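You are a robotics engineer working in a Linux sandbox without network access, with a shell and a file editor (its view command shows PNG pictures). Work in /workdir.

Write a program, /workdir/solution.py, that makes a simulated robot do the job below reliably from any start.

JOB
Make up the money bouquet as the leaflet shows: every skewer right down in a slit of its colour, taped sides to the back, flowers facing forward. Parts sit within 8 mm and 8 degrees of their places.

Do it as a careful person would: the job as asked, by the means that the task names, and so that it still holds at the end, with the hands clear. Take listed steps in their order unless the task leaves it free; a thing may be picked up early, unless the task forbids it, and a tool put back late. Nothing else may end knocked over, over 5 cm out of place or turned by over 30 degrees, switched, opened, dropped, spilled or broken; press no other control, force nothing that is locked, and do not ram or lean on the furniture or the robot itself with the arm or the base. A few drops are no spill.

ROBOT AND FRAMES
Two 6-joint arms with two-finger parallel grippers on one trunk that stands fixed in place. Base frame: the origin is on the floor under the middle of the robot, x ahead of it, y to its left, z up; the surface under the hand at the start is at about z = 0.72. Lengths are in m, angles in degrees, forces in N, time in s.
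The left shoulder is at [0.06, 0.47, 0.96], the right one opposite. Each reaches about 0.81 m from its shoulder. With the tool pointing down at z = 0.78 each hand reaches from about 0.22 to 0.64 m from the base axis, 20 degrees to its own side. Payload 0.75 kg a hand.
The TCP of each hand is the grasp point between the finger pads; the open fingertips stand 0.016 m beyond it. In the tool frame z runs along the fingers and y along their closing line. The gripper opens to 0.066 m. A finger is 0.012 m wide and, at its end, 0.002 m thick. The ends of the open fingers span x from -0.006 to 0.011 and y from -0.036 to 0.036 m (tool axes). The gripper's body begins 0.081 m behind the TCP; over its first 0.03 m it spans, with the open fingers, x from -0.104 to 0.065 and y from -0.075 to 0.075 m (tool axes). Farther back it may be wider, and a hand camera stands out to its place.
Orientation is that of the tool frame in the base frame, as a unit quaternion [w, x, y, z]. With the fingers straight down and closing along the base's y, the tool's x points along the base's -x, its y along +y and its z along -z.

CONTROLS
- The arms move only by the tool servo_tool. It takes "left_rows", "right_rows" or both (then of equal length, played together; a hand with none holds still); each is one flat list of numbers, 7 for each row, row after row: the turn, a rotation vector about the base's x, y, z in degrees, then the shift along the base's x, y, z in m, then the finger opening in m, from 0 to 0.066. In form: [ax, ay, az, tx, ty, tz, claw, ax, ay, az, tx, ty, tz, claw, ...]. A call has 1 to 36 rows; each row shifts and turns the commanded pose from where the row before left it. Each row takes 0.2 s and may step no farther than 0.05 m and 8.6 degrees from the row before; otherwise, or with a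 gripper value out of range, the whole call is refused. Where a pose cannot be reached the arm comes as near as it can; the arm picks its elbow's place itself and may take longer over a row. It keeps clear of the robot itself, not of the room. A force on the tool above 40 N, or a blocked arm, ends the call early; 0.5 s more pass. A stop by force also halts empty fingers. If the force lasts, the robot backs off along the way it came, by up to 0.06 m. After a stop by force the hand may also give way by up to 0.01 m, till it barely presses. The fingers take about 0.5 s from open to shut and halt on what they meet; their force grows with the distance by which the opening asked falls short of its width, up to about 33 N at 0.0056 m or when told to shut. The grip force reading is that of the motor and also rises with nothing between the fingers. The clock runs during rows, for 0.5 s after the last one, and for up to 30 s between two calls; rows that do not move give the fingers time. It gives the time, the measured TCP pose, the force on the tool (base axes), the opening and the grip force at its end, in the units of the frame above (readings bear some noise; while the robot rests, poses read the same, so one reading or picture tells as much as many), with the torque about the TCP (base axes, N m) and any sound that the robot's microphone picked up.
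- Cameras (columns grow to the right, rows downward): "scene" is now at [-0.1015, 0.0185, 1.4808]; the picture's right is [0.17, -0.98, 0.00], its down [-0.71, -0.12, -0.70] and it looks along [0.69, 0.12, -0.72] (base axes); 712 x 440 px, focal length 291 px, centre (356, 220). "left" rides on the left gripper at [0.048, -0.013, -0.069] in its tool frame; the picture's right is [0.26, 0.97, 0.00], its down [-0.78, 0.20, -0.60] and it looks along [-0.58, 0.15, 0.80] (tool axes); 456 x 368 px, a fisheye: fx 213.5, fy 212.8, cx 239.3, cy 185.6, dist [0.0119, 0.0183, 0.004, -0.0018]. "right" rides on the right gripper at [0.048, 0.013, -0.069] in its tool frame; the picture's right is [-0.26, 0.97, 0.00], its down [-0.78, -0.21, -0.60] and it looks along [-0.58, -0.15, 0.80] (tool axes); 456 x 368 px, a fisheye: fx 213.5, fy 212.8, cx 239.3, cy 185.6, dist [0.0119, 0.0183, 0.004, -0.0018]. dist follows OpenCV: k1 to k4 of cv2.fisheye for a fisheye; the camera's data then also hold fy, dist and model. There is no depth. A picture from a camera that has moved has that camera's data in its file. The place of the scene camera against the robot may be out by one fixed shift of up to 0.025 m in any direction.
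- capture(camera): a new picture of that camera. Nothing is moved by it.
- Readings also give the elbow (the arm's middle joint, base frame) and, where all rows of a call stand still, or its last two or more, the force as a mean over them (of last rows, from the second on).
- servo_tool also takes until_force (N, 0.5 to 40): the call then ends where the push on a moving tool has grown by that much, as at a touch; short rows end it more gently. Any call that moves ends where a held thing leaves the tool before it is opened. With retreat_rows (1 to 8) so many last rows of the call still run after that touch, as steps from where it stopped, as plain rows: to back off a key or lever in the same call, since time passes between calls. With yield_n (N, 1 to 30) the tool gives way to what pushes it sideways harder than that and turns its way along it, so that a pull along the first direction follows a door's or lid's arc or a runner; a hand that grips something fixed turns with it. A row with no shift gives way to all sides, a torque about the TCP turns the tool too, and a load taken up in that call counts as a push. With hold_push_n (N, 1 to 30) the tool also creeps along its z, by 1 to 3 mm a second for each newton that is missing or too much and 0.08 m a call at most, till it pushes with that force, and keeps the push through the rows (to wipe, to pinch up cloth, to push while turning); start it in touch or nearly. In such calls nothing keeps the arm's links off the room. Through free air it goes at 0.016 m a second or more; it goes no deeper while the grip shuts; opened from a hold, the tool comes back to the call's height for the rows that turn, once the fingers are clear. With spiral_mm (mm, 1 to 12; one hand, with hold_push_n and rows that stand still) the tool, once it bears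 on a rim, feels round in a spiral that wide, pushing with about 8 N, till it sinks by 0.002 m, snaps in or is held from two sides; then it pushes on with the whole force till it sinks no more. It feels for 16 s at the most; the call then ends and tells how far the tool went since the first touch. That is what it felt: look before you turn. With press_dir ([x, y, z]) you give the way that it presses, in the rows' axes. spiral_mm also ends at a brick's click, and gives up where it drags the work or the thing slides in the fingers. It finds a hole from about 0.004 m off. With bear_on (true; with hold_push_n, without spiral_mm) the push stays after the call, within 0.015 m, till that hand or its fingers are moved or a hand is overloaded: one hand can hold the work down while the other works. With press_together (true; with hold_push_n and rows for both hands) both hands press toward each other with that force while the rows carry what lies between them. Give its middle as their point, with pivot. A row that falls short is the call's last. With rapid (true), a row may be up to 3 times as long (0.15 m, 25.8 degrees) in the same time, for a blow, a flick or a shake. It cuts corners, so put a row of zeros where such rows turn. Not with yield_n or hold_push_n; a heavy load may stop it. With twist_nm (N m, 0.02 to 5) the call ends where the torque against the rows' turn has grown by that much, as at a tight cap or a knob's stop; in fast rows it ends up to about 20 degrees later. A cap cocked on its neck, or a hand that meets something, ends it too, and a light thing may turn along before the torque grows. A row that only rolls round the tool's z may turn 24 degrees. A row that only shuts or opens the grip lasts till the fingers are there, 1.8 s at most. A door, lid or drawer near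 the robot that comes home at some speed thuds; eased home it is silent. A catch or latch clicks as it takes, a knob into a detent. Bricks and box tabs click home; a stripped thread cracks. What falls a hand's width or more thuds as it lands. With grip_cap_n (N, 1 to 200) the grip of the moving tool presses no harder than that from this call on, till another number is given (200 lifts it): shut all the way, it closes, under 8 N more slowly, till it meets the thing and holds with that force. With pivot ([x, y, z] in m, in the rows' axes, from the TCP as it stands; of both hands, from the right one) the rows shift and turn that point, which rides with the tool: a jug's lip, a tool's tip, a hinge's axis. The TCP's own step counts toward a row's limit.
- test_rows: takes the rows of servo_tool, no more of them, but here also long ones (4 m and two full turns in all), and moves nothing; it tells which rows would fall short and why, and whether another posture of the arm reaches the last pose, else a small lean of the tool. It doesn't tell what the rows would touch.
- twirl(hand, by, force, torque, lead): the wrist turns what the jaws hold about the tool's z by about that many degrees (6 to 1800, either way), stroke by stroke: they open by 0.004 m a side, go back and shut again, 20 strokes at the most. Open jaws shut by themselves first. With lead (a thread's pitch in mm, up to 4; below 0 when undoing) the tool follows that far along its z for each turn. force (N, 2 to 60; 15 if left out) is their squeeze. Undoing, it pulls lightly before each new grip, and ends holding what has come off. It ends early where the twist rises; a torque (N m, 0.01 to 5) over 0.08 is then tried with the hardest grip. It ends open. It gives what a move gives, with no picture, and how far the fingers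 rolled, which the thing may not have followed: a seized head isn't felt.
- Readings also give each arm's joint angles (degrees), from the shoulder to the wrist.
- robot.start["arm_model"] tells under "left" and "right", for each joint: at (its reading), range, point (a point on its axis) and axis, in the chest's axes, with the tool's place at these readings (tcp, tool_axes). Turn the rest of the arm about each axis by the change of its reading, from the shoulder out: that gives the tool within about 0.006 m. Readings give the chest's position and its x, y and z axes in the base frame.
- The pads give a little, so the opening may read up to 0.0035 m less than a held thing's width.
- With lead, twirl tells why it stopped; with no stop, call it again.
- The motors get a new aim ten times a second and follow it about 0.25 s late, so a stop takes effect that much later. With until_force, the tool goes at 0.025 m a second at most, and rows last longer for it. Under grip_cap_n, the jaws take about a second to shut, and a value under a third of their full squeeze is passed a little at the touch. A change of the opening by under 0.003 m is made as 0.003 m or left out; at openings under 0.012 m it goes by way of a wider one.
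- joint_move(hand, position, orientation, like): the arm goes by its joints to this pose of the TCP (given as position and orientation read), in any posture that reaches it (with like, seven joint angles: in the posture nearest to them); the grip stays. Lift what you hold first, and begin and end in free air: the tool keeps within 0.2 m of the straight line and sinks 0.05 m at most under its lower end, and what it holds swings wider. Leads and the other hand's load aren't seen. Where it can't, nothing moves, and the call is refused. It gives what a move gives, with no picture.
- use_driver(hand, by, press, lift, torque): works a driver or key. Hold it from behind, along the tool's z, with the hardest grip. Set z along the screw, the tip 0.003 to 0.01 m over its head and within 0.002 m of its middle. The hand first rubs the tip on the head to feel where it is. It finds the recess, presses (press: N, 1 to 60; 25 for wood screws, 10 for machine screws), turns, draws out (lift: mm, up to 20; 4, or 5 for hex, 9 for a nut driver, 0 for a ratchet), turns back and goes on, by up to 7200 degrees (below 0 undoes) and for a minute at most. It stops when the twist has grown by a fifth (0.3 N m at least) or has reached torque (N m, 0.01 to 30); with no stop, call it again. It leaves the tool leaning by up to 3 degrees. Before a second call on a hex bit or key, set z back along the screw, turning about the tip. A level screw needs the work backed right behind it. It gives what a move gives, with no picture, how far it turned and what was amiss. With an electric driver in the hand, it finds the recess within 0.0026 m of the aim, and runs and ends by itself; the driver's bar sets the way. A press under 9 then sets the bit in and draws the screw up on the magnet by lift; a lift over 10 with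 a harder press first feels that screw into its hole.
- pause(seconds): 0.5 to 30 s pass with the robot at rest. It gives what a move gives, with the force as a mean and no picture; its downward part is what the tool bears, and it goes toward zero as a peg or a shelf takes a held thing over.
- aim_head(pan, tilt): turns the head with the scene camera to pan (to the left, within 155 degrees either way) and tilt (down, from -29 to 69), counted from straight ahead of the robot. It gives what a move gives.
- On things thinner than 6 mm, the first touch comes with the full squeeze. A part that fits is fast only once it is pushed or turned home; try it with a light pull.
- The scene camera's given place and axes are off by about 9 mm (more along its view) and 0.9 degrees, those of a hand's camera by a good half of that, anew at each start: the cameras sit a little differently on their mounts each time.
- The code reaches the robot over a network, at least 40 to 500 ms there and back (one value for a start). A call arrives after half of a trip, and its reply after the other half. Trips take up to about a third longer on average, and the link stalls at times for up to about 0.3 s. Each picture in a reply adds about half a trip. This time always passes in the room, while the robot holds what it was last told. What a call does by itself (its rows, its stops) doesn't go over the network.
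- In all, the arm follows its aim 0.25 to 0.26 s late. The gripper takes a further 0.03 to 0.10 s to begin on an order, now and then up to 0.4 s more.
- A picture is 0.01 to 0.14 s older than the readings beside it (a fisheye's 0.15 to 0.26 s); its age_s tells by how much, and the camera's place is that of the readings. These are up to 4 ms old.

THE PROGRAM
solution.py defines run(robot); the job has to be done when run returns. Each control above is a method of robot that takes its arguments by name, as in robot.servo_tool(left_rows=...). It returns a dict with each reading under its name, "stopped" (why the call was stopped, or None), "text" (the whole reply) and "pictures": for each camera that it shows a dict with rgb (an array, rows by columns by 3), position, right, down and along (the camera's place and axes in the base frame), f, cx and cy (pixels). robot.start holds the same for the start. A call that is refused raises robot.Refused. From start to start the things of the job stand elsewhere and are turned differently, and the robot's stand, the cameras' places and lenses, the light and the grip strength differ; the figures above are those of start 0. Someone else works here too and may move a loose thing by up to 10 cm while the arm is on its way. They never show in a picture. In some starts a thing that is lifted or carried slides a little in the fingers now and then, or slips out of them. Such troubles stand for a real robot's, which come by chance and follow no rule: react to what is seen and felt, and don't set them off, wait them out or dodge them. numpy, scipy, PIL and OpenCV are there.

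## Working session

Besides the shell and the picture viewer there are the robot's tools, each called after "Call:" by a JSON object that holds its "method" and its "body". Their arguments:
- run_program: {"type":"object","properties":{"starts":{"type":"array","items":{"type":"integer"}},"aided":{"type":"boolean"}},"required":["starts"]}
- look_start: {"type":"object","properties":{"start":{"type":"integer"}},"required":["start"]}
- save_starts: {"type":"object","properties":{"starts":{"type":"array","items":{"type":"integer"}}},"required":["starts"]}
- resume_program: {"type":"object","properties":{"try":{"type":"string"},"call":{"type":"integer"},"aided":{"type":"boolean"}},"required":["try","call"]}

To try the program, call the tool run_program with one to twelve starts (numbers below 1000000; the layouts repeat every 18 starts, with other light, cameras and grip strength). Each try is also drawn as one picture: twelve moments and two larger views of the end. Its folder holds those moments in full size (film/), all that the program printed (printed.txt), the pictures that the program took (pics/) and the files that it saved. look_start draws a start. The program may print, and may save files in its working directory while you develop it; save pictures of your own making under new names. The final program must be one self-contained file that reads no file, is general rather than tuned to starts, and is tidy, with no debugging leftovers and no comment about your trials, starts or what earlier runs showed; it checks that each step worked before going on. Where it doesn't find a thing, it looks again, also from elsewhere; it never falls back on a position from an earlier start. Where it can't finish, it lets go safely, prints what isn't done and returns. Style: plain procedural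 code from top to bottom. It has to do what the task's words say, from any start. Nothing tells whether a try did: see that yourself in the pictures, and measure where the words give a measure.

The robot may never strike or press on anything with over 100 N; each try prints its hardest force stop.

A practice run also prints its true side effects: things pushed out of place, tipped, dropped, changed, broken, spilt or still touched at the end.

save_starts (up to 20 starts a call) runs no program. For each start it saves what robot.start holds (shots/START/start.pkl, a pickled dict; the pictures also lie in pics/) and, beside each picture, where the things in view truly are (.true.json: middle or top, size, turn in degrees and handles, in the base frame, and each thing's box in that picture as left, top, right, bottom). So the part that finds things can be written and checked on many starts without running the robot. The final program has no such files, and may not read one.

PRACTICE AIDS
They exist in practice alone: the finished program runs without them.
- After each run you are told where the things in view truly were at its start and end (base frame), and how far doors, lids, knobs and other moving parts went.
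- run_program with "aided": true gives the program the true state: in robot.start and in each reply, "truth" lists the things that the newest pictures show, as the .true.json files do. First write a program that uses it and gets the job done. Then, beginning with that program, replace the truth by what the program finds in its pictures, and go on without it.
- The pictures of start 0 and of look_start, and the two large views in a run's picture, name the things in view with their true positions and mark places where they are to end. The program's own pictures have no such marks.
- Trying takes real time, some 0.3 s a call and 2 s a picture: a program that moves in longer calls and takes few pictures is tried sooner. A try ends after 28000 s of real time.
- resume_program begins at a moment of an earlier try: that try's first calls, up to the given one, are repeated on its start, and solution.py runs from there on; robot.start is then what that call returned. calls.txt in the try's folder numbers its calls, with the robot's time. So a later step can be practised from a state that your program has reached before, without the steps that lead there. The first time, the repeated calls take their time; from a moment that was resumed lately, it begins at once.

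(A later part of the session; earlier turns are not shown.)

```bash
cd /workdir && cat src/a_head.py src/b_move.py src/c_plate.py
```

```text
"""Make up the money bouquet: every skewer goes, face forward, into the slit of its colour."""
from itertools import product

import cv2
import numpy as np
from scipy import ndimage
from scipy.optimize import least_squares, linear_sum_assignment
from scipy.sparse.csgraph import dijkstra
from scipy.spatial import cKDTree
from scipy.spatial.distance import cdist
from scipy.spatial.transform import Rotation

HANDS = ('left', 'right')
SIDE = {'left': 1.0, 'right': -1.0}
OTHER = {'left': 'right', 'right': 'left'}
UP = np.array([0.0, 0.0, 1.0])
RANDOM = np.random.default_rng(1)

# Everything that is learnt while the program runs.
W = {}


class Trouble(Exception):
    """A step did not work out."""


# ---------------------------------------------------------------- geometry

def turn(axis, angle):
    """Rotation(s) by angle (radians) about x, y or z (axis 0, 1, 2)."""
    angle = np.asarray(angle, float)
    i, j = (axis + 1) % 3, (axis + 2) % 3
    R = np.zeros(angle.shape + (3, 3))
    R[..., axis, axis] = 1
    R[..., i, i] = R[..., j, j] = np.cos(angle)
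    R[..., j, i] = np.sin(angle)
    R[..., i, j] = -R[..., j, i]
    return R


def spin(axis, degrees):
    return turn(axis, np.radians(degrees))


def frame(R=np.eye(3), p=(0, 0, 0)):
    T = np.eye(4)
    T[:3, :3], T[:3, 3] = R, p
    return T


def inverse(T):
    return frame(T[:3, :3].T, -T[:3, :3].T @ T[:3, 3])


def apply(T, points):
    return np.asarray(points, float) @ T[:3, :3].T + T[:3, 3]


def shifted(T, step):
    return frame(T[:3, :3], T[:3, 3] + step)


def nudge(x):
    """The frame of a small motion: rotation vector, then shift."""
    return frame(cv2.Rodrigues(np.array(x[:3], float))[0], x[3:6])


def rotvec(R):
    return Rotation.from_matrix(R).as_rotvec()


def gap(A, B):
    """The small motion, in A's axes, that takes frame A to frame B."""
    D = inverse(A) @ B
    return np.r_[rotvec(D[:3, :3]), D[:3, 3]]


def unit(v):
    v = np.asarray(v, float)
    return v / (np.linalg.norm(v, axis=-1, keepdims=True) + 1e-12)


def norm(v):
    return np.linalg.norm(v, axis=-1)


# ---------------------------------------------------------------- arms

UPPER_ARM, FOREARM, HAND_LENGTH = np.array([0.06, 0, 0.3]), 0.3, 0.1996
JOINT_LOW = np.radians([-170, -98, 20, -168, -100, -168])
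JOINT_HIGH = np.radians([170, 68, 170, 168, 120, 168])
LEAST_BEND = np.radians(12)
LEVEL = np.array([[0, 0, 1.0], [0, 1, 0], [-1, 0, 0]])


def shoulder(hand):
    return np.array([0.06, 0.47 * SIDE[hand], 0.96])


def links(hand, q):
    """Tool rotation, TCP, wrist, elbow and the crook of the upper arm, for one or many postures."""
    q, s = np.asarray(q), SIDE[hand]
    upper = turn(2, -s * q[..., 0]) @ turn(1, q[..., 1])
    fore = upper @ turn(1, q[..., 2] - np.pi / 2)
    palm = fore @ turn(0, -s * q[..., 3]) @ turn(1, q[..., 4]) @ turn(0, -s * q[..., 5])
    elbow = shoulder(hand) + upper @ UPPER_ARM
    wrist = elbow + FOREARM * fore[..., 0]
    return palm @ LEVEL, wrist + HAND_LENGTH * palm[..., 0], wrist, elbow, elbow - UPPER_ARM[0] * upper[..., 0]


def forward(hand, q):
    return frame(*links(hand, q)[:2])


def solve(hand, T, bend):
    """The posture with the wrist bent this way (1 or -1) that gives a tool pose; None beyond the arm's length."""
    s, upper = SIDE[hand], norm(UPPER_ARM)
    palm = T[:3, :3] @ LEVEL.T
    w = T[:3, 3] - HAND_LENGTH * palm[:, 0] - shoulder(hand)
    d = norm(w)
    if not 0.05 < d < upper + FOREARM - 1e-4:
        return None
    heading, rise = np.arctan2(w[1], w[0]), np.arctan2(w[2], np.hypot(w[0], w[1]))
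    a = np.arccos((upper ** 2 + d * d - FOREARM ** 2) / (2 * upper * d))
    b = np.arccos((FOREARM ** 2 + d * d - upper ** 2) / (2 * FOREARM * d))
    q2 = np.pi / 2 - rise - a - np.arctan2(UPPER_ARM[0], UPPER_ARM[2])
    M = (turn(2, heading) @ turn(1, b - rise)).T @ palm
    return np.array([-s * heading, q2, b - rise + np.pi / 2 - q2, -s * np.arctan2(bend * M[1, 0], -bend * M[2, 0]),
                     bend * np.arccos(np.clip(M[0, 0], -1, 1)), -s * np.arctan2(bend * M[0, 1], bend * M[0, 2])])


def in_range(hand, q, slack=0):
    """Whether postures lie well within the joints' ranges, with the wrist not straight."""
    motor = q - W['offset'][hand]
    return np.all((motor > JOINT_LOW - slack) & (motor < JOINT_HIGH + slack), -1) & (abs(motor[..., 4]) > LEAST_BEND - slack)


def posture(hand, T, bend, slack=0):
    """The posture for a tool pose, or None if the arm cannot take it."""
    q = solve(hand, T, bend)
    return q if q is not None and in_range(hand, q, slack) and (q[4] - W['offset'][hand][4]) * bend > 0 else None


def aimed(heading, pitch, roll=0.0):
    """Tool rotation: fingers towards heading, pitched down; at roll 0 the camera is under them."""
    return spin(2, heading) @ spin(1, pitch) @ spin(0, roll) @ LEVEL


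def read_pose(reply, hand):
    w, x, y, z = reply[hand + '_orientation']
    return frame(Rotation.from_quat([x, y, z, w]).as_matrix(), reply[hand + '_position'])


def read_joints(reply, hand):
    """The motors' angles, refined with the more finely given TCP position."""
    q = np.radians(np.delete(reply[hand + '_joint angles'], 2))
    tcp = links(hand, np.vstack([q, q + 1e-5 * np.eye(6)]))[1]
    J = (tcp[1:] - tcp[0]).T / 1e-5
    return q + J.T @ np.linalg.solve(J @ J.T + 0.05 * np.eye(3), reply[hand + '_position'] - tcp[0])


# ---------------------------------------------------------------- cameras

def given_camera(pic):
    u, _, v = np.linalg.svd(np.array([pic['right'], pic['down'], pic['along']]).T)
    return frame(u @ v, pic['position'])


def lens_factor(pic, angle):
    k, a2 = pic['dist'], angle * angle
    return 1 + a2 * (k[0] + a2 * (k[1] + a2 * (k[2] + a2 * k[3])))


def project(pic, points, camera=None):
    """Pixels of points, seen from the picture's camera or from the given camera pose."""
    camera = pic['camera'] if camera is None else camera
    P = (np.asarray(points, float) - camera[:3, 3]) @ camera[:3, :3]
    if pic.get('dist') is None:
        scale = 1 / np.maximum(P[..., 2], 1e-3)
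    else:
        r = np.hypot(P[..., 0], P[..., 1]) + 1e-12
        angle = np.arctan2(r, P[..., 2])
        scale = angle * lens_factor(pic, np.minimum(angle, 1.6)) / r
    return np.stack([pic['cx'] + pic['f'] * scale * P[..., 0],
                     pic['cy'] + pic.get('fy', pic['f']) * scale * P[..., 1]], -1)


def rays(pic, pixels):
    """Unit directions, in the base frame, through pixels."""
    pixels = np.asarray(pixels, float)
    x, y = (pixels[..., 0] - pic['cx']) / pic['f'], (pixels[..., 1] - pic['cy']) / pic.get('fy', pic['f'])
    r = np.hypot(x, y) + 1e-12
    angle = np.arctan(r)
    if pic.get('dist') is not None:
        for _ in range(8):
            angle = r / lens_factor(pic, angle)
    return np.stack([np.sin(angle) * x / r, np.sin(angle) * y / r, np.cos(angle)], -1) @ pic['camera'][:3, :3].T


def on_level(pic, pixels, height):
    """Where the rays through pixels meet a level plane."""
    d, origin = rays(pic, pixels), pic['camera'][:3, 3]
    return origin + d * ((height - origin[2]) / np.minimum(d[..., 2], -1e-3))[..., None]


def sample(image, pixels):
    """The image's values at pixels (any shape, ending in 2)."""
    flat = np.asarray(pixels, np.float32).reshape(-1, 2)
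    count = len(flat)
    flat = np.resize(flat, (count // 1024 + 1, 1024, 2))
    values = cv2.remap(image, flat, None, cv2.INTER_LINEAR, borderMode=cv2.BORDER_CONSTANT)
    return values.reshape((-1,) + image.shape[2:])[:count].reshape(np.shape(pixels)[:-1] + image.shape[2:])


# ---------------------------------------------------------------- moving

JOINT_STIFFNESS = np.array([80, 80, 80, 50, 40, 40])


def take_reply(reply):
    W['reply'] = reply
    for hand in HANDS:
        W['motors'][hand] = read_joints(reply, hand)


def joints(hand):
    """The arm's true posture."""
    return W['motors'][hand] + W['offset'][hand]


def tool(hand):
    return forward(hand, joints(hand))


def drag(hand, q):
    """By how much the arm's weight bends the joints from their commands, and by how much friction holds them back."""
    _, _, wrist, elbow, _ = links(hand, q)
    outward = turn(2, -SIDE[hand] * q[0])[:, 0]
    sag = np.array([0, (2.2 * wrist + 0.5 * elbow - 2.7 * shoulder(hand)) @ outward, 2.1 * (wrist - elbow) @ outward, 0, 0, 0])
    return np.radians(sag), np.radians([0.15, max(0.3, 0.75 * sag[1]), 0.5, 0.22, 0.25, 0.2])


def command_for(hand, q, way):
    """The command that brings the arm to rest at posture q when its joints come from the given ways."""
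    sag, friction = drag(hand, q)
    return q - W['offset'][hand] + friction * way - sag + W['trim'][hand]


def play(hand, commands, claw=None, rest=1, **options):
    """Run through joint commands as rows; False if the robot stopped or fell short."""
    claw = W['claw'][hand] if claw is None else claw
    poses = [forward(hand, q) for q in [W['command'][hand]] + list(commands)]
    rows = [[*np.degrees(rotvec(B[:3, :3] @ A[:3, :3].T)), *(B[:3, 3] - A[:3, 3]), claw] for A, B in zip(poses, poses[1:])]
    rows += [[0, 0, 0, 0, 0, 0, claw]] * rest
    W['claw'][hand] = claw
    for first in range(0, len(rows), 36):
        flat = [float(value) for row in rows[first:first + 36] for value in row]
        reply = W['robot'].servo_tool(**{hand + '_rows': flat}, **options)
        take_reply(reply)
        if reply['stopped'] or any('out of reach' in key for key in reply):
            W['command'][hand] = W['motors'][hand]
            by_joints(hand, joints(hand))
            if 'left the tool' in (reply['stopped'] or '') and held(hand):
                lose(held(hand))
            return False
    if len(commands):
        W['command'][hand] = commands[-1]
    return True


def by_joints(hand, q):
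    """Go by the joints to a nearby posture. Unlike rows, this passes a straight wrist and sets the command afresh."""
    W['trim'][hand], W['way'][hand] = np.zeros(6), np.zeros(6)
    command = command_for(hand, q, 0)
    T = forward(hand, command)
    try:
        take_reply(W['robot'].joint_move(hand=hand, position=T[:3, 3].tolist(),
                                         orientation=np.roll(Rotation.from_matrix(T[:3, :3]).as_quat(), 1).tolist(),
                                         like=np.degrees(np.insert(command, 2, 0)).tolist()))
    except W['robot'].Refused:
        return False
    W['command'][hand] = W['motors'][hand] if W['reply']['stopped'] else command
    return not W['reply']['stopped']


def divide(hand, path, step):
    """Postures along a path, so close together that the tool goes no farther than step from one to the next."""
    out = [path[0]]
    for a, b in zip(path, path[1:]):
        R, tcp = links(hand, np.linspace(a, b, 9))[:2]
        angle = norm(rotvec(R[1:] @ R[:-1].transpose(0, 2, 1))).max() * 8
        count = int(max(norm(np.diff(tcp, axis=0)).max() * 8 / step, angle / (step * 3), abs(b - a).max() / (step * 4))) + 1
        out += list(np.linspace(a, b, count + 1)[1:])
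    return out


def lead_for(hand, q, force):
    """By how much the soft joints' commands must lead for the TCP to exert this force."""
    tcp = links(hand, np.vstack([q, q + 1e-5 * np.eye(6)]))[1]
    return (tcp[1:] - tcp[0]) @ force / 1e-5 / JOINT_STIFFNESS


def follow(hand, path, step=0.03, learn=0.7, force=np.zeros(3), **options):
    """Move from the present posture through the postures of path, allowing for friction and sag."""
    before = joints(hand)
    path, way, commands = divide(hand, [before] + list(path), step), W['way'][hand], []
    for a, b in zip(path, path[1:]):
        way = np.where(abs(b - a) > 2e-4, np.sign(b - a), way)
        commands.append(command_for(hand, b, way) + lead_for(hand, b, force))
    if not play(hand, divide(hand, [W['command'][hand]] + commands, 0.042)[1:], **options):
        return False
    W['way'][hand] = way
    W['trim'][hand] = np.clip(W['trim'][hand] + learn * (path[-1] - joints(hand)), -0.035, 0.035)
    return True


def straight(hand, q, T):
    """Postures that take the tool from posture q in a straight line to T; None if some are out of reach."""
    start = forward(hand, q)
    d = gap(start, T)
    count = int(max(norm(d[3:]) / 0.01, norm(d[:3]) / 0.06)) + 1
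    path = [posture(hand, start @ nudge(d * (k + 1) / count), np.sign(q[4]), 0.07) for k in range(count)]
    if any(p is None for p in path) or abs(np.diff([q] + path, axis=0)).max() > 0.6:
        return None
    return path


def glide(hand, T, step=0.012, **options):
    path = straight(hand, joints(hand), T)
    if path is None:
        raise Trouble('out of reach')
    return follow(hand, path, step, **options)


def creep(hand, step, point=(0, 0, 0), twist=(0, 0, 0)):
    """Shift the command by a small step and turn it about a point of the tool, both in the base's axes."""
    old, way = W['command'][hand], W['way'][hand]
    C = forward(hand, old)
    R = nudge([*twist, 0, 0, 0])[:3, :3] @ C[:3, :3]
    new = solve(hand, frame(R, apply(C, point) + step - R @ point), np.sign(old[4]))
    if new is None or abs(new - old).max() > 0.5:
        raise Trouble('out of reach')
    if abs(new[1] - old[1]) > 0.0008:
        # The shoulder follows a change of direction only once the command has crossed its friction.
        back = np.sign(new[1] - old[1]) - way[1]
        new[1] += 0.85 * back * drag(hand, new)[1][1]
        way[1] += back
    if not play(hand, divide(hand, [old, new], 0.005)[1:], rest=0):
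        raise Trouble('the hand met something')


def home_in(hand, T, heading, distances, point=(0, 0, 0), within=0.001):
    """Bring a point of the tool to its place in pose T by way of stops at these distances before it; gives the miss.

    The joints' friction stays the same as long as they keep going one way, so each step can correct the last.
    """
    for stop in (*distances, 0, 0, 0, 0):
        miss = apply(T, point) - stop * heading - apply(tool(hand), point)
        along = miss @ heading
        if not stop and norm(miss - along * heading) < within and along < 1.5 * within:
            break
        creep(hand, 0.8 * (miss - along * heading) + 0.9 * max(along, 0.3 * along) * heading, point,
              rotvec(T[:3, :3] @ tool(hand)[:3, :3].T) * (0.7 if stop > 0.003 else 0))
    note_trim(hand)
    return apply(tool(hand), point) - apply(T, point)


def note_trim(hand):
    """Take the command as the right one for where the arm now stands free."""
    error = W['command'][hand] - command_for(hand, joints(hand), W['way'][hand])
    W['trim'][hand] = np.clip(W['trim'][hand] + error, -0.02, 0.02)


def grip(hand, opening, **options):
    """Set the fingers; gives the opening that they come to."""
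    play(hand, [], opening, rest=3, **options)
    return W['reply'][hand + '_opening']


def unhidden(pic, tools, claws):
    """A mask of a picture that leaves out the fingers of both hands."""
    mask = np.ones(pic['image'].shape[:2], np.float32)
    for hand in HANDS:
        balls = hand_balls(hand, claws[hand])[:42]
        centres = apply(tools[hand], balls[:, :3])
        for centre, radius in zip(project(pic, centres), pic['f'] * balls[:, 3] / norm(centres - pic['camera'][:3, 3])):
            cv2.circle(mask, (int(centre[0]), int(centre[1])), int(radius * 1.15), 0, -1)
    return mask


def picture(name):
    """A new picture, with its camera's best known pose."""
    pic = dict(W['robot'].capture(camera=name)['pictures'][name])
    pic['image'], pic['name'] = np.asarray(pic['rgb'], np.float32), name
    if name in HANDS:
        pic['motors'] = W['motors'][name]
        pic['camera'] = tool(name) @ camera_in_tool(name)
        pic['open'] = unhidden(pic, {hand: tool(hand) for hand in HANDS}, {hand: W['reply'][hand + '_opening'] for hand in HANDS})
    else:
        pic['camera'], pic['open'] = given_camera(pic), np.ones(pic['image'].shape[:2], np.float32)
    return pic


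def wake(robot):
    """Set up what is known from the first readings."""
    W.update(robot=robot, views=[], parts=[], racks=[], last_seen={}, shadows={}, motors={})
    W.update(whites={hand: [] for hand in HANDS}, bound_for={hand: [] for hand in HANDS})
    take_reply(robot.start)
    W['claw'] = {hand: 0.066 for hand in HANDS}
    for key in ('offset', 'mount_error', 'trim', 'way'):
        W[key] = {hand: np.zeros(6) for hand in HANDS}
    W['command'] = {hand: command_for(hand, joints(hand), 0) for hand in HANDS}
    W['mount'] = {hand: inverse(tool(hand)) @ given_camera(robot.start['pictures'][hand]) for hand in HANDS}


# ---------------------------------------------------------------- the marked plate

# The plate's frame has its origin in the yellow slit, x to the back and y to the left.
# Each slit, in the leaflet's order: colour, x and y in mm, lean to the back and lean to the left in degrees.
SLITS = [('pink', 35.4, 0, 13, 0), ('pink', 27.8, 21.1, 12, 15.5), ('pink', 27.8, -21.1, 12, -15.5),
         ('pink', 20.2, 42.1, 11.3, 30), ('pink', 20.2, -42.1, 11.3, -30),
         ('yellow', 0, 0, 0, 0), ('green', -1.15, 36, 0, 22.7), ('purple', -1.15, -36, 0, -21.5),
         ('black', -24.4, -15.95, -17.5, -12.7), ('blue', -24.3, 11.9, -16, 7),
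         ('red', -22.4, 38.85, -16, 36.5), ('orange', -22.4, -38.85, -16, -36.5)]
PAINT = {'pink': (224, 106, 160), 'green': (59, 134, 71), 'yellow': (222, 199, 48), 'purple': (139, 79, 185),
         'red': (212, 54, 52), 'blue': (77, 139, 215), 'black': (59, 56, 59), 'orange': (236, 147, 57),
         'white': (220, 220, 220), 'wrap': (140, 180, 195)}
MARK_HALF = np.array([0.0055, 0.0085])
PLATE_HEIGHT = 0.80


def mark_edges():
    """Points on the straight edges of the marks, with outward normals and the colour step across them."""
    points, normals, steps = [], [], []
    for colour, x, y, back, left in SLITS:
        side = np.sign(left) if abs(left) > 8 else 0
        spots = [(sx * MARK_HALF[0], v, sx, 0) for sx in (-1, 1) for v in np.linspace(-0.0055, 0.0055, 5)
                 if side * v < 1e-4 and not (sx < 0 and colour == 'blue' and v > 0.001)]
        spots += [(u, sy * MARK_HALF[1], 0, sy) for sy in (-1, 1) for u in (-0.0025, 0, 0.0025) if side * sy <= 0]
        for u, v, nx, ny in spots:
            points.append((x / 1000 + u, y / 1000 + v, 0))
            normals.append((nx, ny, 0))
            steps.append(np.log((np.array(PAINT[colour]) + 15) / 235))
    return np.array(points), np.array(normals, float), np.array(steps)


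EDGE_POINTS, EDGE_NORMALS, EDGE_STEPS = mark_edges()


def level_grid(half_x, half_y, cell):
    """Points of a level plane, laid out as a map with the back at the top."""
    x, y = np.meshgrid(np.arange(half_x, -half_x - 1e-9, -cell), np.arange(half_y, -half_y - 1e-9, -cell), indexing='ij')
    return np.stack([x, y, 0 * x], -1)


def plate_drawing(cell):
    G = level_grid(0.046, 0.062, cell)
    image = np.empty(G.shape, np.float32)
    image[:] = PAINT['wrap']
    image[((G[..., 0] - 0.004) / 0.042) ** 4 + (G[..., 1] / 0.056) ** 4 < 1] = PAINT['white']
    for colour, x, y, _, left in SLITS:
        d = G[..., :2] - (x / 1000, y / 1000)
        image[np.all(abs(d) < MARK_HALF, -1)] = PAINT[colour]
        image[np.all(abs(d - (0, left * 1.3e-4)) < (0.003, 0.005 + abs(left) * 6e-5), -1)] = 55
    return image


def colour_contrast(image):
    return np.dstack([image[..., 0] - image[..., 1], image[..., 1] - image[..., 2], 0.5 * image.mean(2)])


def match_plate(pic, plate, reach, cell=0.001, scales=(0.84, 0.92, 1, 1.09, 1.18), yaws=range(-12, 13, 4)):
    """Search the picture for the plate within reach of a guess; gives the match's quality and the plate's frame."""
    drawing = colour_contrast(cv2.GaussianBlur(plate_drawing(cell), (0, 0), 1.2))
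    G, eye, best = level_grid(0.046 + reach, 0.062 + reach, cell), pic['camera'][:3, 3], (-1, plate)
    for scale, yaw in product(scales, yaws):
        guess = frame(plate[:3, :3] @ spin(2, yaw), eye + (plate[:3, 3] - eye) * scale)
        view = colour_contrast(sample(pic['image'], project(pic, apply(guess, G))))
        _, quality, _, (col, row) = cv2.minMaxLoc(cv2.matchTemplate(view, drawing, cv2.TM_CCOEFF_NORMED))
        if quality > best[0]:
            best = quality, guess @ frame(p=(reach - row * cell, reach - col * cell, 0))
    return best


def find_edges(pic, camera, reach):
    """Look across each mark edge, up to reach pixels; gives edge pixels, their normals and which were found."""
    at = project(pic, EDGE_POINTS, camera)
    along = unit(project(pic, EDGE_POINTS + 0.001 * np.cross(UP, EDGE_NORMALS), camera) - at)
    across = along[:, ::-1] * (1, -1)
    across *= np.sign(((project(pic, EDGE_POINTS + 0.001 * EDGE_NORMALS, camera) - at) * across).sum(1))[:, None]
    s = np.arange(-reach - 2, reach + 2.1, 0.5)
    profile = sample(pic['image'], at[:, None] + s[:, None] * across[:, None])
    step = np.log((profile[:, :-8] + 15) / (profile[:, 8:] + 15))
    score = (step * unit(EDGE_STEPS)[:, None]).sum(2)
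    alike = score / (norm(step) + 1e-6)
    outside = profile[:, 8:] / (profile[:, 8:].mean(2, keepdims=True) + 1)
    white = np.median(outside[:, -1], 0)
    score = np.where((alike > 0.93) & (norm(outside - white) < 0.2), score / norm(EDGE_STEPS)[:, None], 0)
    best, index = (score * (1 - 0.3 * (s[4:-4] / reach) ** 2)).argmax(1), np.arange(len(at))
    window = best[:, None] + np.arange(9)
    rise = np.maximum(np.diff((profile[index[:, None], window] * -EDGE_STEPS[:, None]).sum(2), axis=1), 0) ** 2
    offset = (rise * (s[window[:, 1:]] - 0.25)).sum(1) / (rise.sum(1) + 1e-9)
    return at + offset[:, None] * across, across, (score[index, best] > 0.4) & (score[index, best] < 1.8)


def fit_plate(pic, camera, doubt, reaches):
    """Refine the camera's pose in the plate's frame on the marks' edges.

    doubt is the guess's spread in radians and metres. Gives the pose, what the picture alone tells
    about it (an information matrix) and the number of edges that agree.
    """
    prior, x, bloom = np.diag(np.repeat(1 / np.array(doubt) ** 2, 3)), np.zeros(6), 0
    for reach in reaches:
        pixels, across, found = find_edges(pic, camera @ nudge(x), reach)
        for _ in range(4):
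            miss = [((project(pic, EDGE_POINTS, camera @ nudge(x + d)) - pixels) * across).sum(1)
                    for d in np.vstack([np.zeros(6), 1e-5 * np.eye(6)])]
            J, miss = (np.array(miss[1:]) - miss[0]).T / 1e-5, miss[0]
            spread = 0.15 * reach + 0.05
            weight = found / (1 + ((miss - bloom) / spread) ** 2) / spread ** 2
            # In glare all the marks look smaller by the same amount.
            share = weight / (weight.sum() + 8)
            bloom = share @ miss
            J, miss = J - share @ J, miss - bloom
            information = J.T @ (J * weight[:, None])
            x -= np.linalg.solve(information + prior, J.T @ (miss * weight) + prior @ x)
    return camera @ nudge(x), information, int((found & (abs(miss) < 0.5)).sum())


def tool_pose(hand, motors):
    return forward(hand, motors + W['offset'][hand])


def camera_in_tool(hand):
    return W['mount'][hand] @ nudge(W['mount_error'][hand])


def note_view(hand, motors, camera, information):
    """Keep a measured camera pose (in the plate's frame) for the calibration."""
    spread = np.linalg.inv(information + 1e-3 * np.eye(6)) * 2 + np.diag(np.repeat([0.004, 0.0003], 3) ** 2)
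    W['views'].append((hand, motors, camera, np.linalg.cholesky(np.linalg.inv(spread)).T))


def calibrate():
    """Fit each arm's joint offsets and camera mount, and the plate's place, to all views of the plate."""
    def unpack(x):
        for i, hand in enumerate(HANDS):
            W['offset'][hand], W['mount_error'][hand] = x[12 * i:12 * i + 6], x[12 * i + 6:12 * i + 12]
        W['plate'] = frame(turn(2, x[27]), x[24:27])

    def misfit(x):
        unpack(x)
        parts = [(x - expected) / spread]
        for hand, (motors, seen, weights) in views.items():
            R, tcp = links(hand, motors + W['offset'][hand])[:2]
            tools = np.tile(np.eye(4), (len(R), 1, 1))
            tools[:, :3, :3], tools[:, :3, 3] = R, tcp
            D = seen @ inverse(W['plate']) @ tools @ camera_in_tool(hand)
            parts.append(np.einsum('nij,nj->ni', weights, np.c_[rotvec(D[:, :3, :3]), D[:, :3, 3]]).ravel())
        return np.concatenate(parts)

    views = {}
    for hand in HANDS:
        own = [(motors, inverse(camera), weights) for h, motors, camera, weights in W['views'] if h == hand]
        if own:
            views[hand] = [np.array(column) for column in zip(*own)]
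    plate = W['plate']
    start = np.r_[np.concatenate([np.r_[W['offset'][h], W['mount_error'][h]] for h in HANDS]),
                  plate[:3, 3], np.arctan2(plate[1, 0], plate[0, 0])]
    expected = np.r_[np.zeros(24), plate[:2, 3], PLATE_HEIGHT, start[27]]
    spread = np.r_[np.tile(np.repeat([0.04, 0.006, 0.0035], [6, 3, 3]), 2), 0.05, 0.05, 0.01, 0.1]
    fit = least_squares(misfit, start, x_scale=0.01, loss='soft_l1', f_scale=2, max_nfev=15)
    unpack(fit.x)
    return fit
```

```bash
cd /workdir && cat src/d_room.py
```

```text
# ---------------------------------------------------------------- what stands in the way

# A part's frame has its origin at the skewer's point, z up the skewer and x towards the taped side.
# Each kind: its slit's colour, then length, start of the body, the body's width and its thickness.
KINDS = {'note': ('pink', 0.246, 0.094, 0.065, 0.004), 'wafers': ('yellow', 0.189, 0.09, 0.05, 0.015),
         'crackers': ('green', 0.167, 0.09, 0.05, 0.015), 'sweet': ('purple', 0.185, 0.09, 0.036, 0.015),
         'owl': ('black', 0.145, 0.06, 0.031, 0.004), 'greeting': ('blue', 0.132, 0.074, 0.058, 0.004),
         'red daisy': ('red', 0.12, 0.08, 0.04, 0.016), 'orange daisy': ('orange', 0.12, 0.08, 0.04, 0.016)}
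PACKETS = ('wafers', 'crackers', 'sweet')
STICK_HALF = np.array([0.0012, 0.003])
SLIT_DEPTH, RACK_DEPTH = 0.033, 0.029
TABLE_DROP, RACK_DROP = 0.078, 0.044
WRAP_RIM = np.array([(160, 0, 204), (152, 41, 194), (143, 83, 179), (138, 138, 174), (129, 168, 168), (105, 182, 137),
                     (81, 196, 107), (66, 208, 92), (50, 192, 79), (22, 167, 56), (0, 161, 50), (-19, 147, 46),
                     (-34, 125, 37), (-47, 82, 20), (-57, 50, 16), (-59, 0, 12)]) / 1000


def wrap_points():
    """The wrap's paper, which runs from the plate's edge out to its rim."""
    rim = np.array([np.interp(np.linspace(0, 15, 91), range(16), column) for column in WRAP_RIM.T]).T
    way = unit(rim * (1, 0.75, 0))
    edge = way / (((way[:, :1] / 0.042) ** 4 + (way[:, 1:2] / 0.057) ** 4) ** 0.25) + (0.004, 0, 0)
    half = np.concatenate([np.linspace(a, b, int(norm(b - a) / 0.005) + 2) for a, b in zip(edge, rim)])
    return np.vstack([half, half * (1, -1, 1)])


WRAP = cKDTree(wrap_points())


def box(T, low, high):
    return T @ frame(p=np.add(low, high) / 2), np.subtract(high, low) / 2


def part_boxes(kind, T):
    _, length, body, width, thickness = KINDS[kind]
    return [box(T, (*-STICK_HALF, 0), (*STICK_HALF, body)),
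            box(T, (STICK_HALF[0] - thickness, -width / 2, body), (STICK_HALF[0], width / 2, length))]


def part_balls(kind, T):
    """Balls (x, y, z, radius) that fill a part."""
    _, length, body, width, thickness = KINDS[kind]
    r = thickness / 2 + 0.002
    balls = [(0, 0, z, 0.003) for z in np.arange(0.003, body, 0.014)]
    balls += [(STICK_HALF[0] - thickness / 2, y, z, r) for y in np.linspace(r - width / 2, width / 2 - r, int(width / 0.02) + 2)
              for z in np.linspace(body + r, length - r, int((length - body) / 0.02) + 2)]
    return np.c_[apply(T, np.array(balls)[:, :3]), np.array(balls)[:, 3]]


def hand_balls(hand, claw):
    """Balls that fill the gripper, in the tool's frame."""
    balls = []
    for z, low, high, r in ((15, -3, 10, 2.2), (8, -5.5, 11.5, 3.4), (0, -8, 13, 4.8), (-10, -12.5, 16, 7),
                            (-21, -17, 19, 9), (-33, -23, 23, 12), (-49, -29, 32, 16), (-68, -24, 24, 16)):
        balls += [(x, side * (claw * 500 + r), z, r) for side in (-1, 1)
                  for x in np.linspace(low + r, high - r, 3 if z > -30 else 2)]
    balls += [(x, y, -88, 15) for x in (-9, 9) for y in np.linspace(-63, 63, 6)]
    balls += [(54, -13 * SIDE[hand], -80, 16), (34, -13 * SIDE[hand], -86, 11), (-55, 0, -122, 15), (0, 0, -122, 37),
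              (0, 0, -158, 37)] + [(x, y, -117, 20) for x in (-84, -103) for y in (-6, 6)]
    return np.array(balls) / 1000


def arm_balls(hand, q, claw, load=None):
    """Centres and radii of the balls that fill an arm, and what it holds, at each of some postures."""
    R, tcp, wrist, elbow, crook = links(hand, np.atleast_2d(q))
    balls = hand_balls(hand, claw) if load is None else np.vstack([hand_balls(hand, claw), load])
    arm = [wrist + (elbow - wrist) * t for t in np.linspace(0, 1, 7)]
    arm += [crook + (shoulder(hand) - crook) * t for t in (0, 0.2, 0.4)]
    centres = np.concatenate([np.stack(arm, 1), balls[:, :3] @ R.transpose(0, 2, 1) + tcp[:, None]], 1)
    return centres, np.r_[0.045, np.full(5, 0.042), np.full(4, 0.05), balls[:, 3]]


def add_part(kind, pose, sunk):
    W['parts'].append({'kind': kind, 'pose': pose, 'sunk': sunk, 'hand': None, 'slit': None, 'tried': []})
    W['shadows'].pop(kind, None)


def forget(part):
    """Give up a part's place. Where it stood stays an obstacle till it is found again."""
    W['last_seen'][part['kind']] = apply(pose_of(part), (0, 0, 0.09))
    if part['sunk']:
        W['shadows'][part['kind']] = part_boxes(part['kind'], part['pose'])
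    W['parts'] = [other for other in W['parts'] if other is not part]


def lose(part):
    """Note that a part has left the fingers: it stays in the slit or rack that it stood in, or else it has fallen."""
    hand = part['hand']
    if not part['sunk']:
        forget(part)
    part['hand'] = None
    let_go(hand, part['grasp']['claw'], 0.03 * bool(part['sunk']))
    raise Trouble('it has slipped out of the fingers')


def held(hand):
    return next((part for part in W['parts'] if part['hand'] == hand), None)


def pose_of(part):
    return tool(part['hand']) @ part['hold'] if part['hand'] else part['pose']


def load_of(hand):
    part = held(hand)
    return part and part_balls(part['kind'], part['hold'])


def furniture():
    """Boxes for the robot's deck and posts, the table, the foot in its cradle, and all that is behind and beside."""
    plate, base = W['plate'], np.eye(4)
    boxes = [box(base, (-1, -1, 0), (0.17, 1, 0.83)), box(base, (-0.3, -0.15, 0), (0.03, 0.15, 1.7)),
             box(plate, (-1, -2, -1), (1, 2, -TABLE_DROP)), box(plate, (-0.04, -0.06, -0.1), (0.048, 0.06, 0)),
             box(plate, (-0.07, -0.094, -0.1), (0.07, 0.094, -0.02)), box(plate, (0.245, -0.26, -0.1), (1, 2, 0.42))]
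    boxes += [box(frame(p=shoulder(hand)), (-0.06, -0.06, -0.2), (0.06, 0.06, 0)) for hand in HANDS]
    return boxes + W['racks']


def surroundings(hand=None, without=None, extra=()):
    """The obstacles: the furniture, the parts but for one and, for a hand, the other arm with what it holds.

    Unless a part is left out, the other arm also keeps the place where it is about to go.
    """
    boxes = sum(W['shadows'].values(), furniture()) + list(extra)
    for part in W['parts']:
        if part is not without and (not part['hand'] or hand and part['hand'] != hand):
            boxes += part_boxes(part['kind'], pose_of(part))
    if not hand:
        return obstacles(boxes, None, True)
    other = OTHER[hand]
    postures = [joints(other)] + W['bound_for'][other] * (without is None)
    centres, radii = arm_balls(other, postures, W['reply'][other + '_opening'])
    return obstacles(boxes, (centres.reshape(-1, 3), np.tile(radii, len(postures))), True)


def obstacles(boxes, arm=None, wrap=False):
    frames = np.array([inverse(T)[:3] for T, _ in boxes]).transpose(1, 0, 2).reshape(-1, 4)
    return np.float32(frames.T), np.float32([half for _, half in boxes]).T.ravel(), arm, wrap


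def distance(points, scene):
    """How far points are from the nearest obstacle (at least as far as 0.1 m is told as 0.1 m)."""
    frames, halves, arm, wrap = scene
    flat = np.float32(points).reshape(-1, 3)
    outside = np.maximum(abs(flat @ frames[:3] + frames[3]) - halves, 0) ** 2
    d = np.minimum(np.sqrt(outside.reshape(len(flat), 3, -1).sum(1).min(1)), 0.1)
    if wrap:
        d = np.minimum(d, WRAP.query(apply(inverse(W['plate']), flat), distance_upper_bound=0.075)[0])
    if arm is not None:
        d = np.minimum(d, (cdist(flat, arm[0]) - arm[1]).min(1))
    return d.reshape(np.shape(points)[:-1])


def clearance(hand, q, scene, claw, load=None):
    centres, radii = arm_balls(hand, q, claw, load)
    return (distance(centres, scene) - radii).min(1)


def hand_clearance(hand, poses, scene, claw):
    balls = hand_balls(hand, claw)
    return (distance(np.array([apply(T, balls[:, :3]) for T in poses]), scene) - balls[:, 3]).min()


# ---------------------------------------------------------------- finding a way

JOINT_REACH = np.array([0.55, 0.55, 0.45, 0.18, 0.25, 0.12])


def find_path(hand, goal, margin, slope):
    """Postures that lead to the goal, gaining a margin from all obstacles at this slope; None if no way is found."""
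    start, scene, claw, load = joints(hand), surroundings(hand), W['reply'][hand + '_opening'], load_of(hand)
    at_ends = clearance(hand, [start, goal], scene, claw, load)

    def free(q):
        room = np.minimum(*[c + slope * np.maximum(norm((q - end) * JOINT_REACH) - 0.01, 0) - 0.002
                            for c, end in zip(at_ends, (start, goal))])
        return clearance(hand, q, scene, claw, load) > np.minimum(room, margin)

    def passable(a, b):
        q = np.linspace(a, b, int(norm((b - a) * JOINT_REACH) / 0.012) + 3)
        return free(q[2::5]).all() and free(q).all()

    nodes = [start, goal]
    for q in (start, goal):
        T = forward(hand, q)
        for step in (0.06 * UP, 0.15 * UP, -0.06 * T[:3, 2], (-0.06, 0, 0.03), (-0.1, 0, 0.12), 0.1 * (UP - T[:3, 2])):
            nodes.append(posture(hand, shifted(T, step), np.sign(q[4])))
    nodes, known = [q for q in nodes if q is not None], {}
    for spread in (0.12, 0.25, 0.4, 0.6):
        extra = start + (goal - start) * RANDOM.random((120, 1)) + RANDOM.normal(size=(120, 6)) * spread * (1, 1, 1, 1.5, 1.5, 1.5)
        extra = extra[in_range(hand, extra) & (links(hand, extra)[1][:, 0] > 0.15)]
        nodes += list(extra[free(extra)][:45]) if len(extra) else []
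        Q = np.array(nodes)
        cost = norm((Q[:, None] - Q) * JOINT_REACH) + 0.03
        for (i, j), good in known.items():
            cost[i, j] = cost[j, i] = cost[i, j] * good
        for _ in range(120):
            before = dijkstra(cost, indices=1, return_predecessors=True)[1]
            if before[0] < 0:
                break
            way = [0]
            while way[-1] != 1:
                way.append(before[way[-1]])
            for i, j in zip(way, way[1:]):
                if (i, j) not in known:
                    known[i, j] = passable(Q[i], Q[j])
                if not known[i, j]:
                    cost[i, j] = cost[j, i] = 0
                    break
            else:
                return list(Q[way])
    return None


def run_path(hand, path):
    """Follow a path by rows, but go by the joints where the wrist is nearly straight."""
    stops = []
    for a, b in zip(path, path[1:]):
        bend_a, bend_b = a[4] - W['offset'][hand][4], b[4] - W['offset'][hand][4]
        if bend_a * bend_b < 0 or abs(bend_a) < 0.7 * LEAST_BEND:
            enter, leave = (np.array([-1, 1]) * np.sign(bend_b) * LEAST_BEND - bend_a) / (bend_b - bend_a)
            if not follow(hand, stops + [a + (b - a) * max(enter, 0)], learn=0):
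                return False
            for share in np.linspace(max(enter, 0), leave, int(abs(b - a).max() * (leave - max(enter, 0)) / 0.8) + 2)[1:]:
                if not by_joints(hand, a + (b - a) * share):
                    return False
            stops = []
        stops += [b, b]
    return follow(hand, stops[:-1])


def edge_clear(hand):
    """Edge away, in small steps, from whatever is close to the arm or its load."""
    path, scene, claw, load = [joints(hand)], surroundings(hand), W['reply'][hand + '_opening'], load_of(hand)
    while len(path) < 16 and clearance(hand, path[-1], scene, claw, load)[0] < 0.02:
        options = path[-1] + np.vstack([np.zeros(6), unit(RANDOM.normal(size=(150, 6))) * 0.008 / JOINT_REACH])
        centres, radii = arm_balls(hand, options, claw, load)
        crowding = np.exp((radii - distance(centres, scene)) / 0.006).sum(1)
        path.append(options[(crowding + 1000 * ~in_range(hand, options, 0.07)).argmin()])
    if path[1:]:
        follow(hand, path[1:], 0.012, learn=0)


def step_aside(hand):
    """Go to some nearby posture with more room, from which another way may be found."""
    edge_clear(hand)
    start, scene, claw, load = joints(hand), surroundings(hand), W['reply'][hand + '_opening'], load_of(hand)
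    options = start + RANDOM.normal(size=(300, 6)) * (0.2, 0.2, 0.2, 0.6, 0.4, 0.6)
    options = options[in_range(hand, options) & (options[:, 4] * start[4] > 0) & (links(hand, options)[1][:, 0] > 0.22)]
    for q in options[np.argsort(-np.minimum(clearance(hand, options, scene, claw, load), 0.06))][:4] if len(options) else ():
        path = find_path(hand, q, 0.02, 0.15)
        if path:
            run_path(hand, path)
            return


def travel(hand, goal):
    """Take the arm to a posture round the obstacles."""
    margins = ((0.032, 0.35), (0.025, 0.2), (0.018, 0.2), (0.015, 0.15), (0.012, 0.1))[0 if held(hand) else 1:]
    for attempt in range(3):
        for margin, slope in margins[attempt:]:
            path = find_path(hand, goal, margin, slope)
            if path:
                if run_path(hand, path) and abs(joints(hand) - goal).max() < 0.1:
                    return
                break
        step_aside(hand)
    raise Trouble('no free way for the %s arm' % hand)
```

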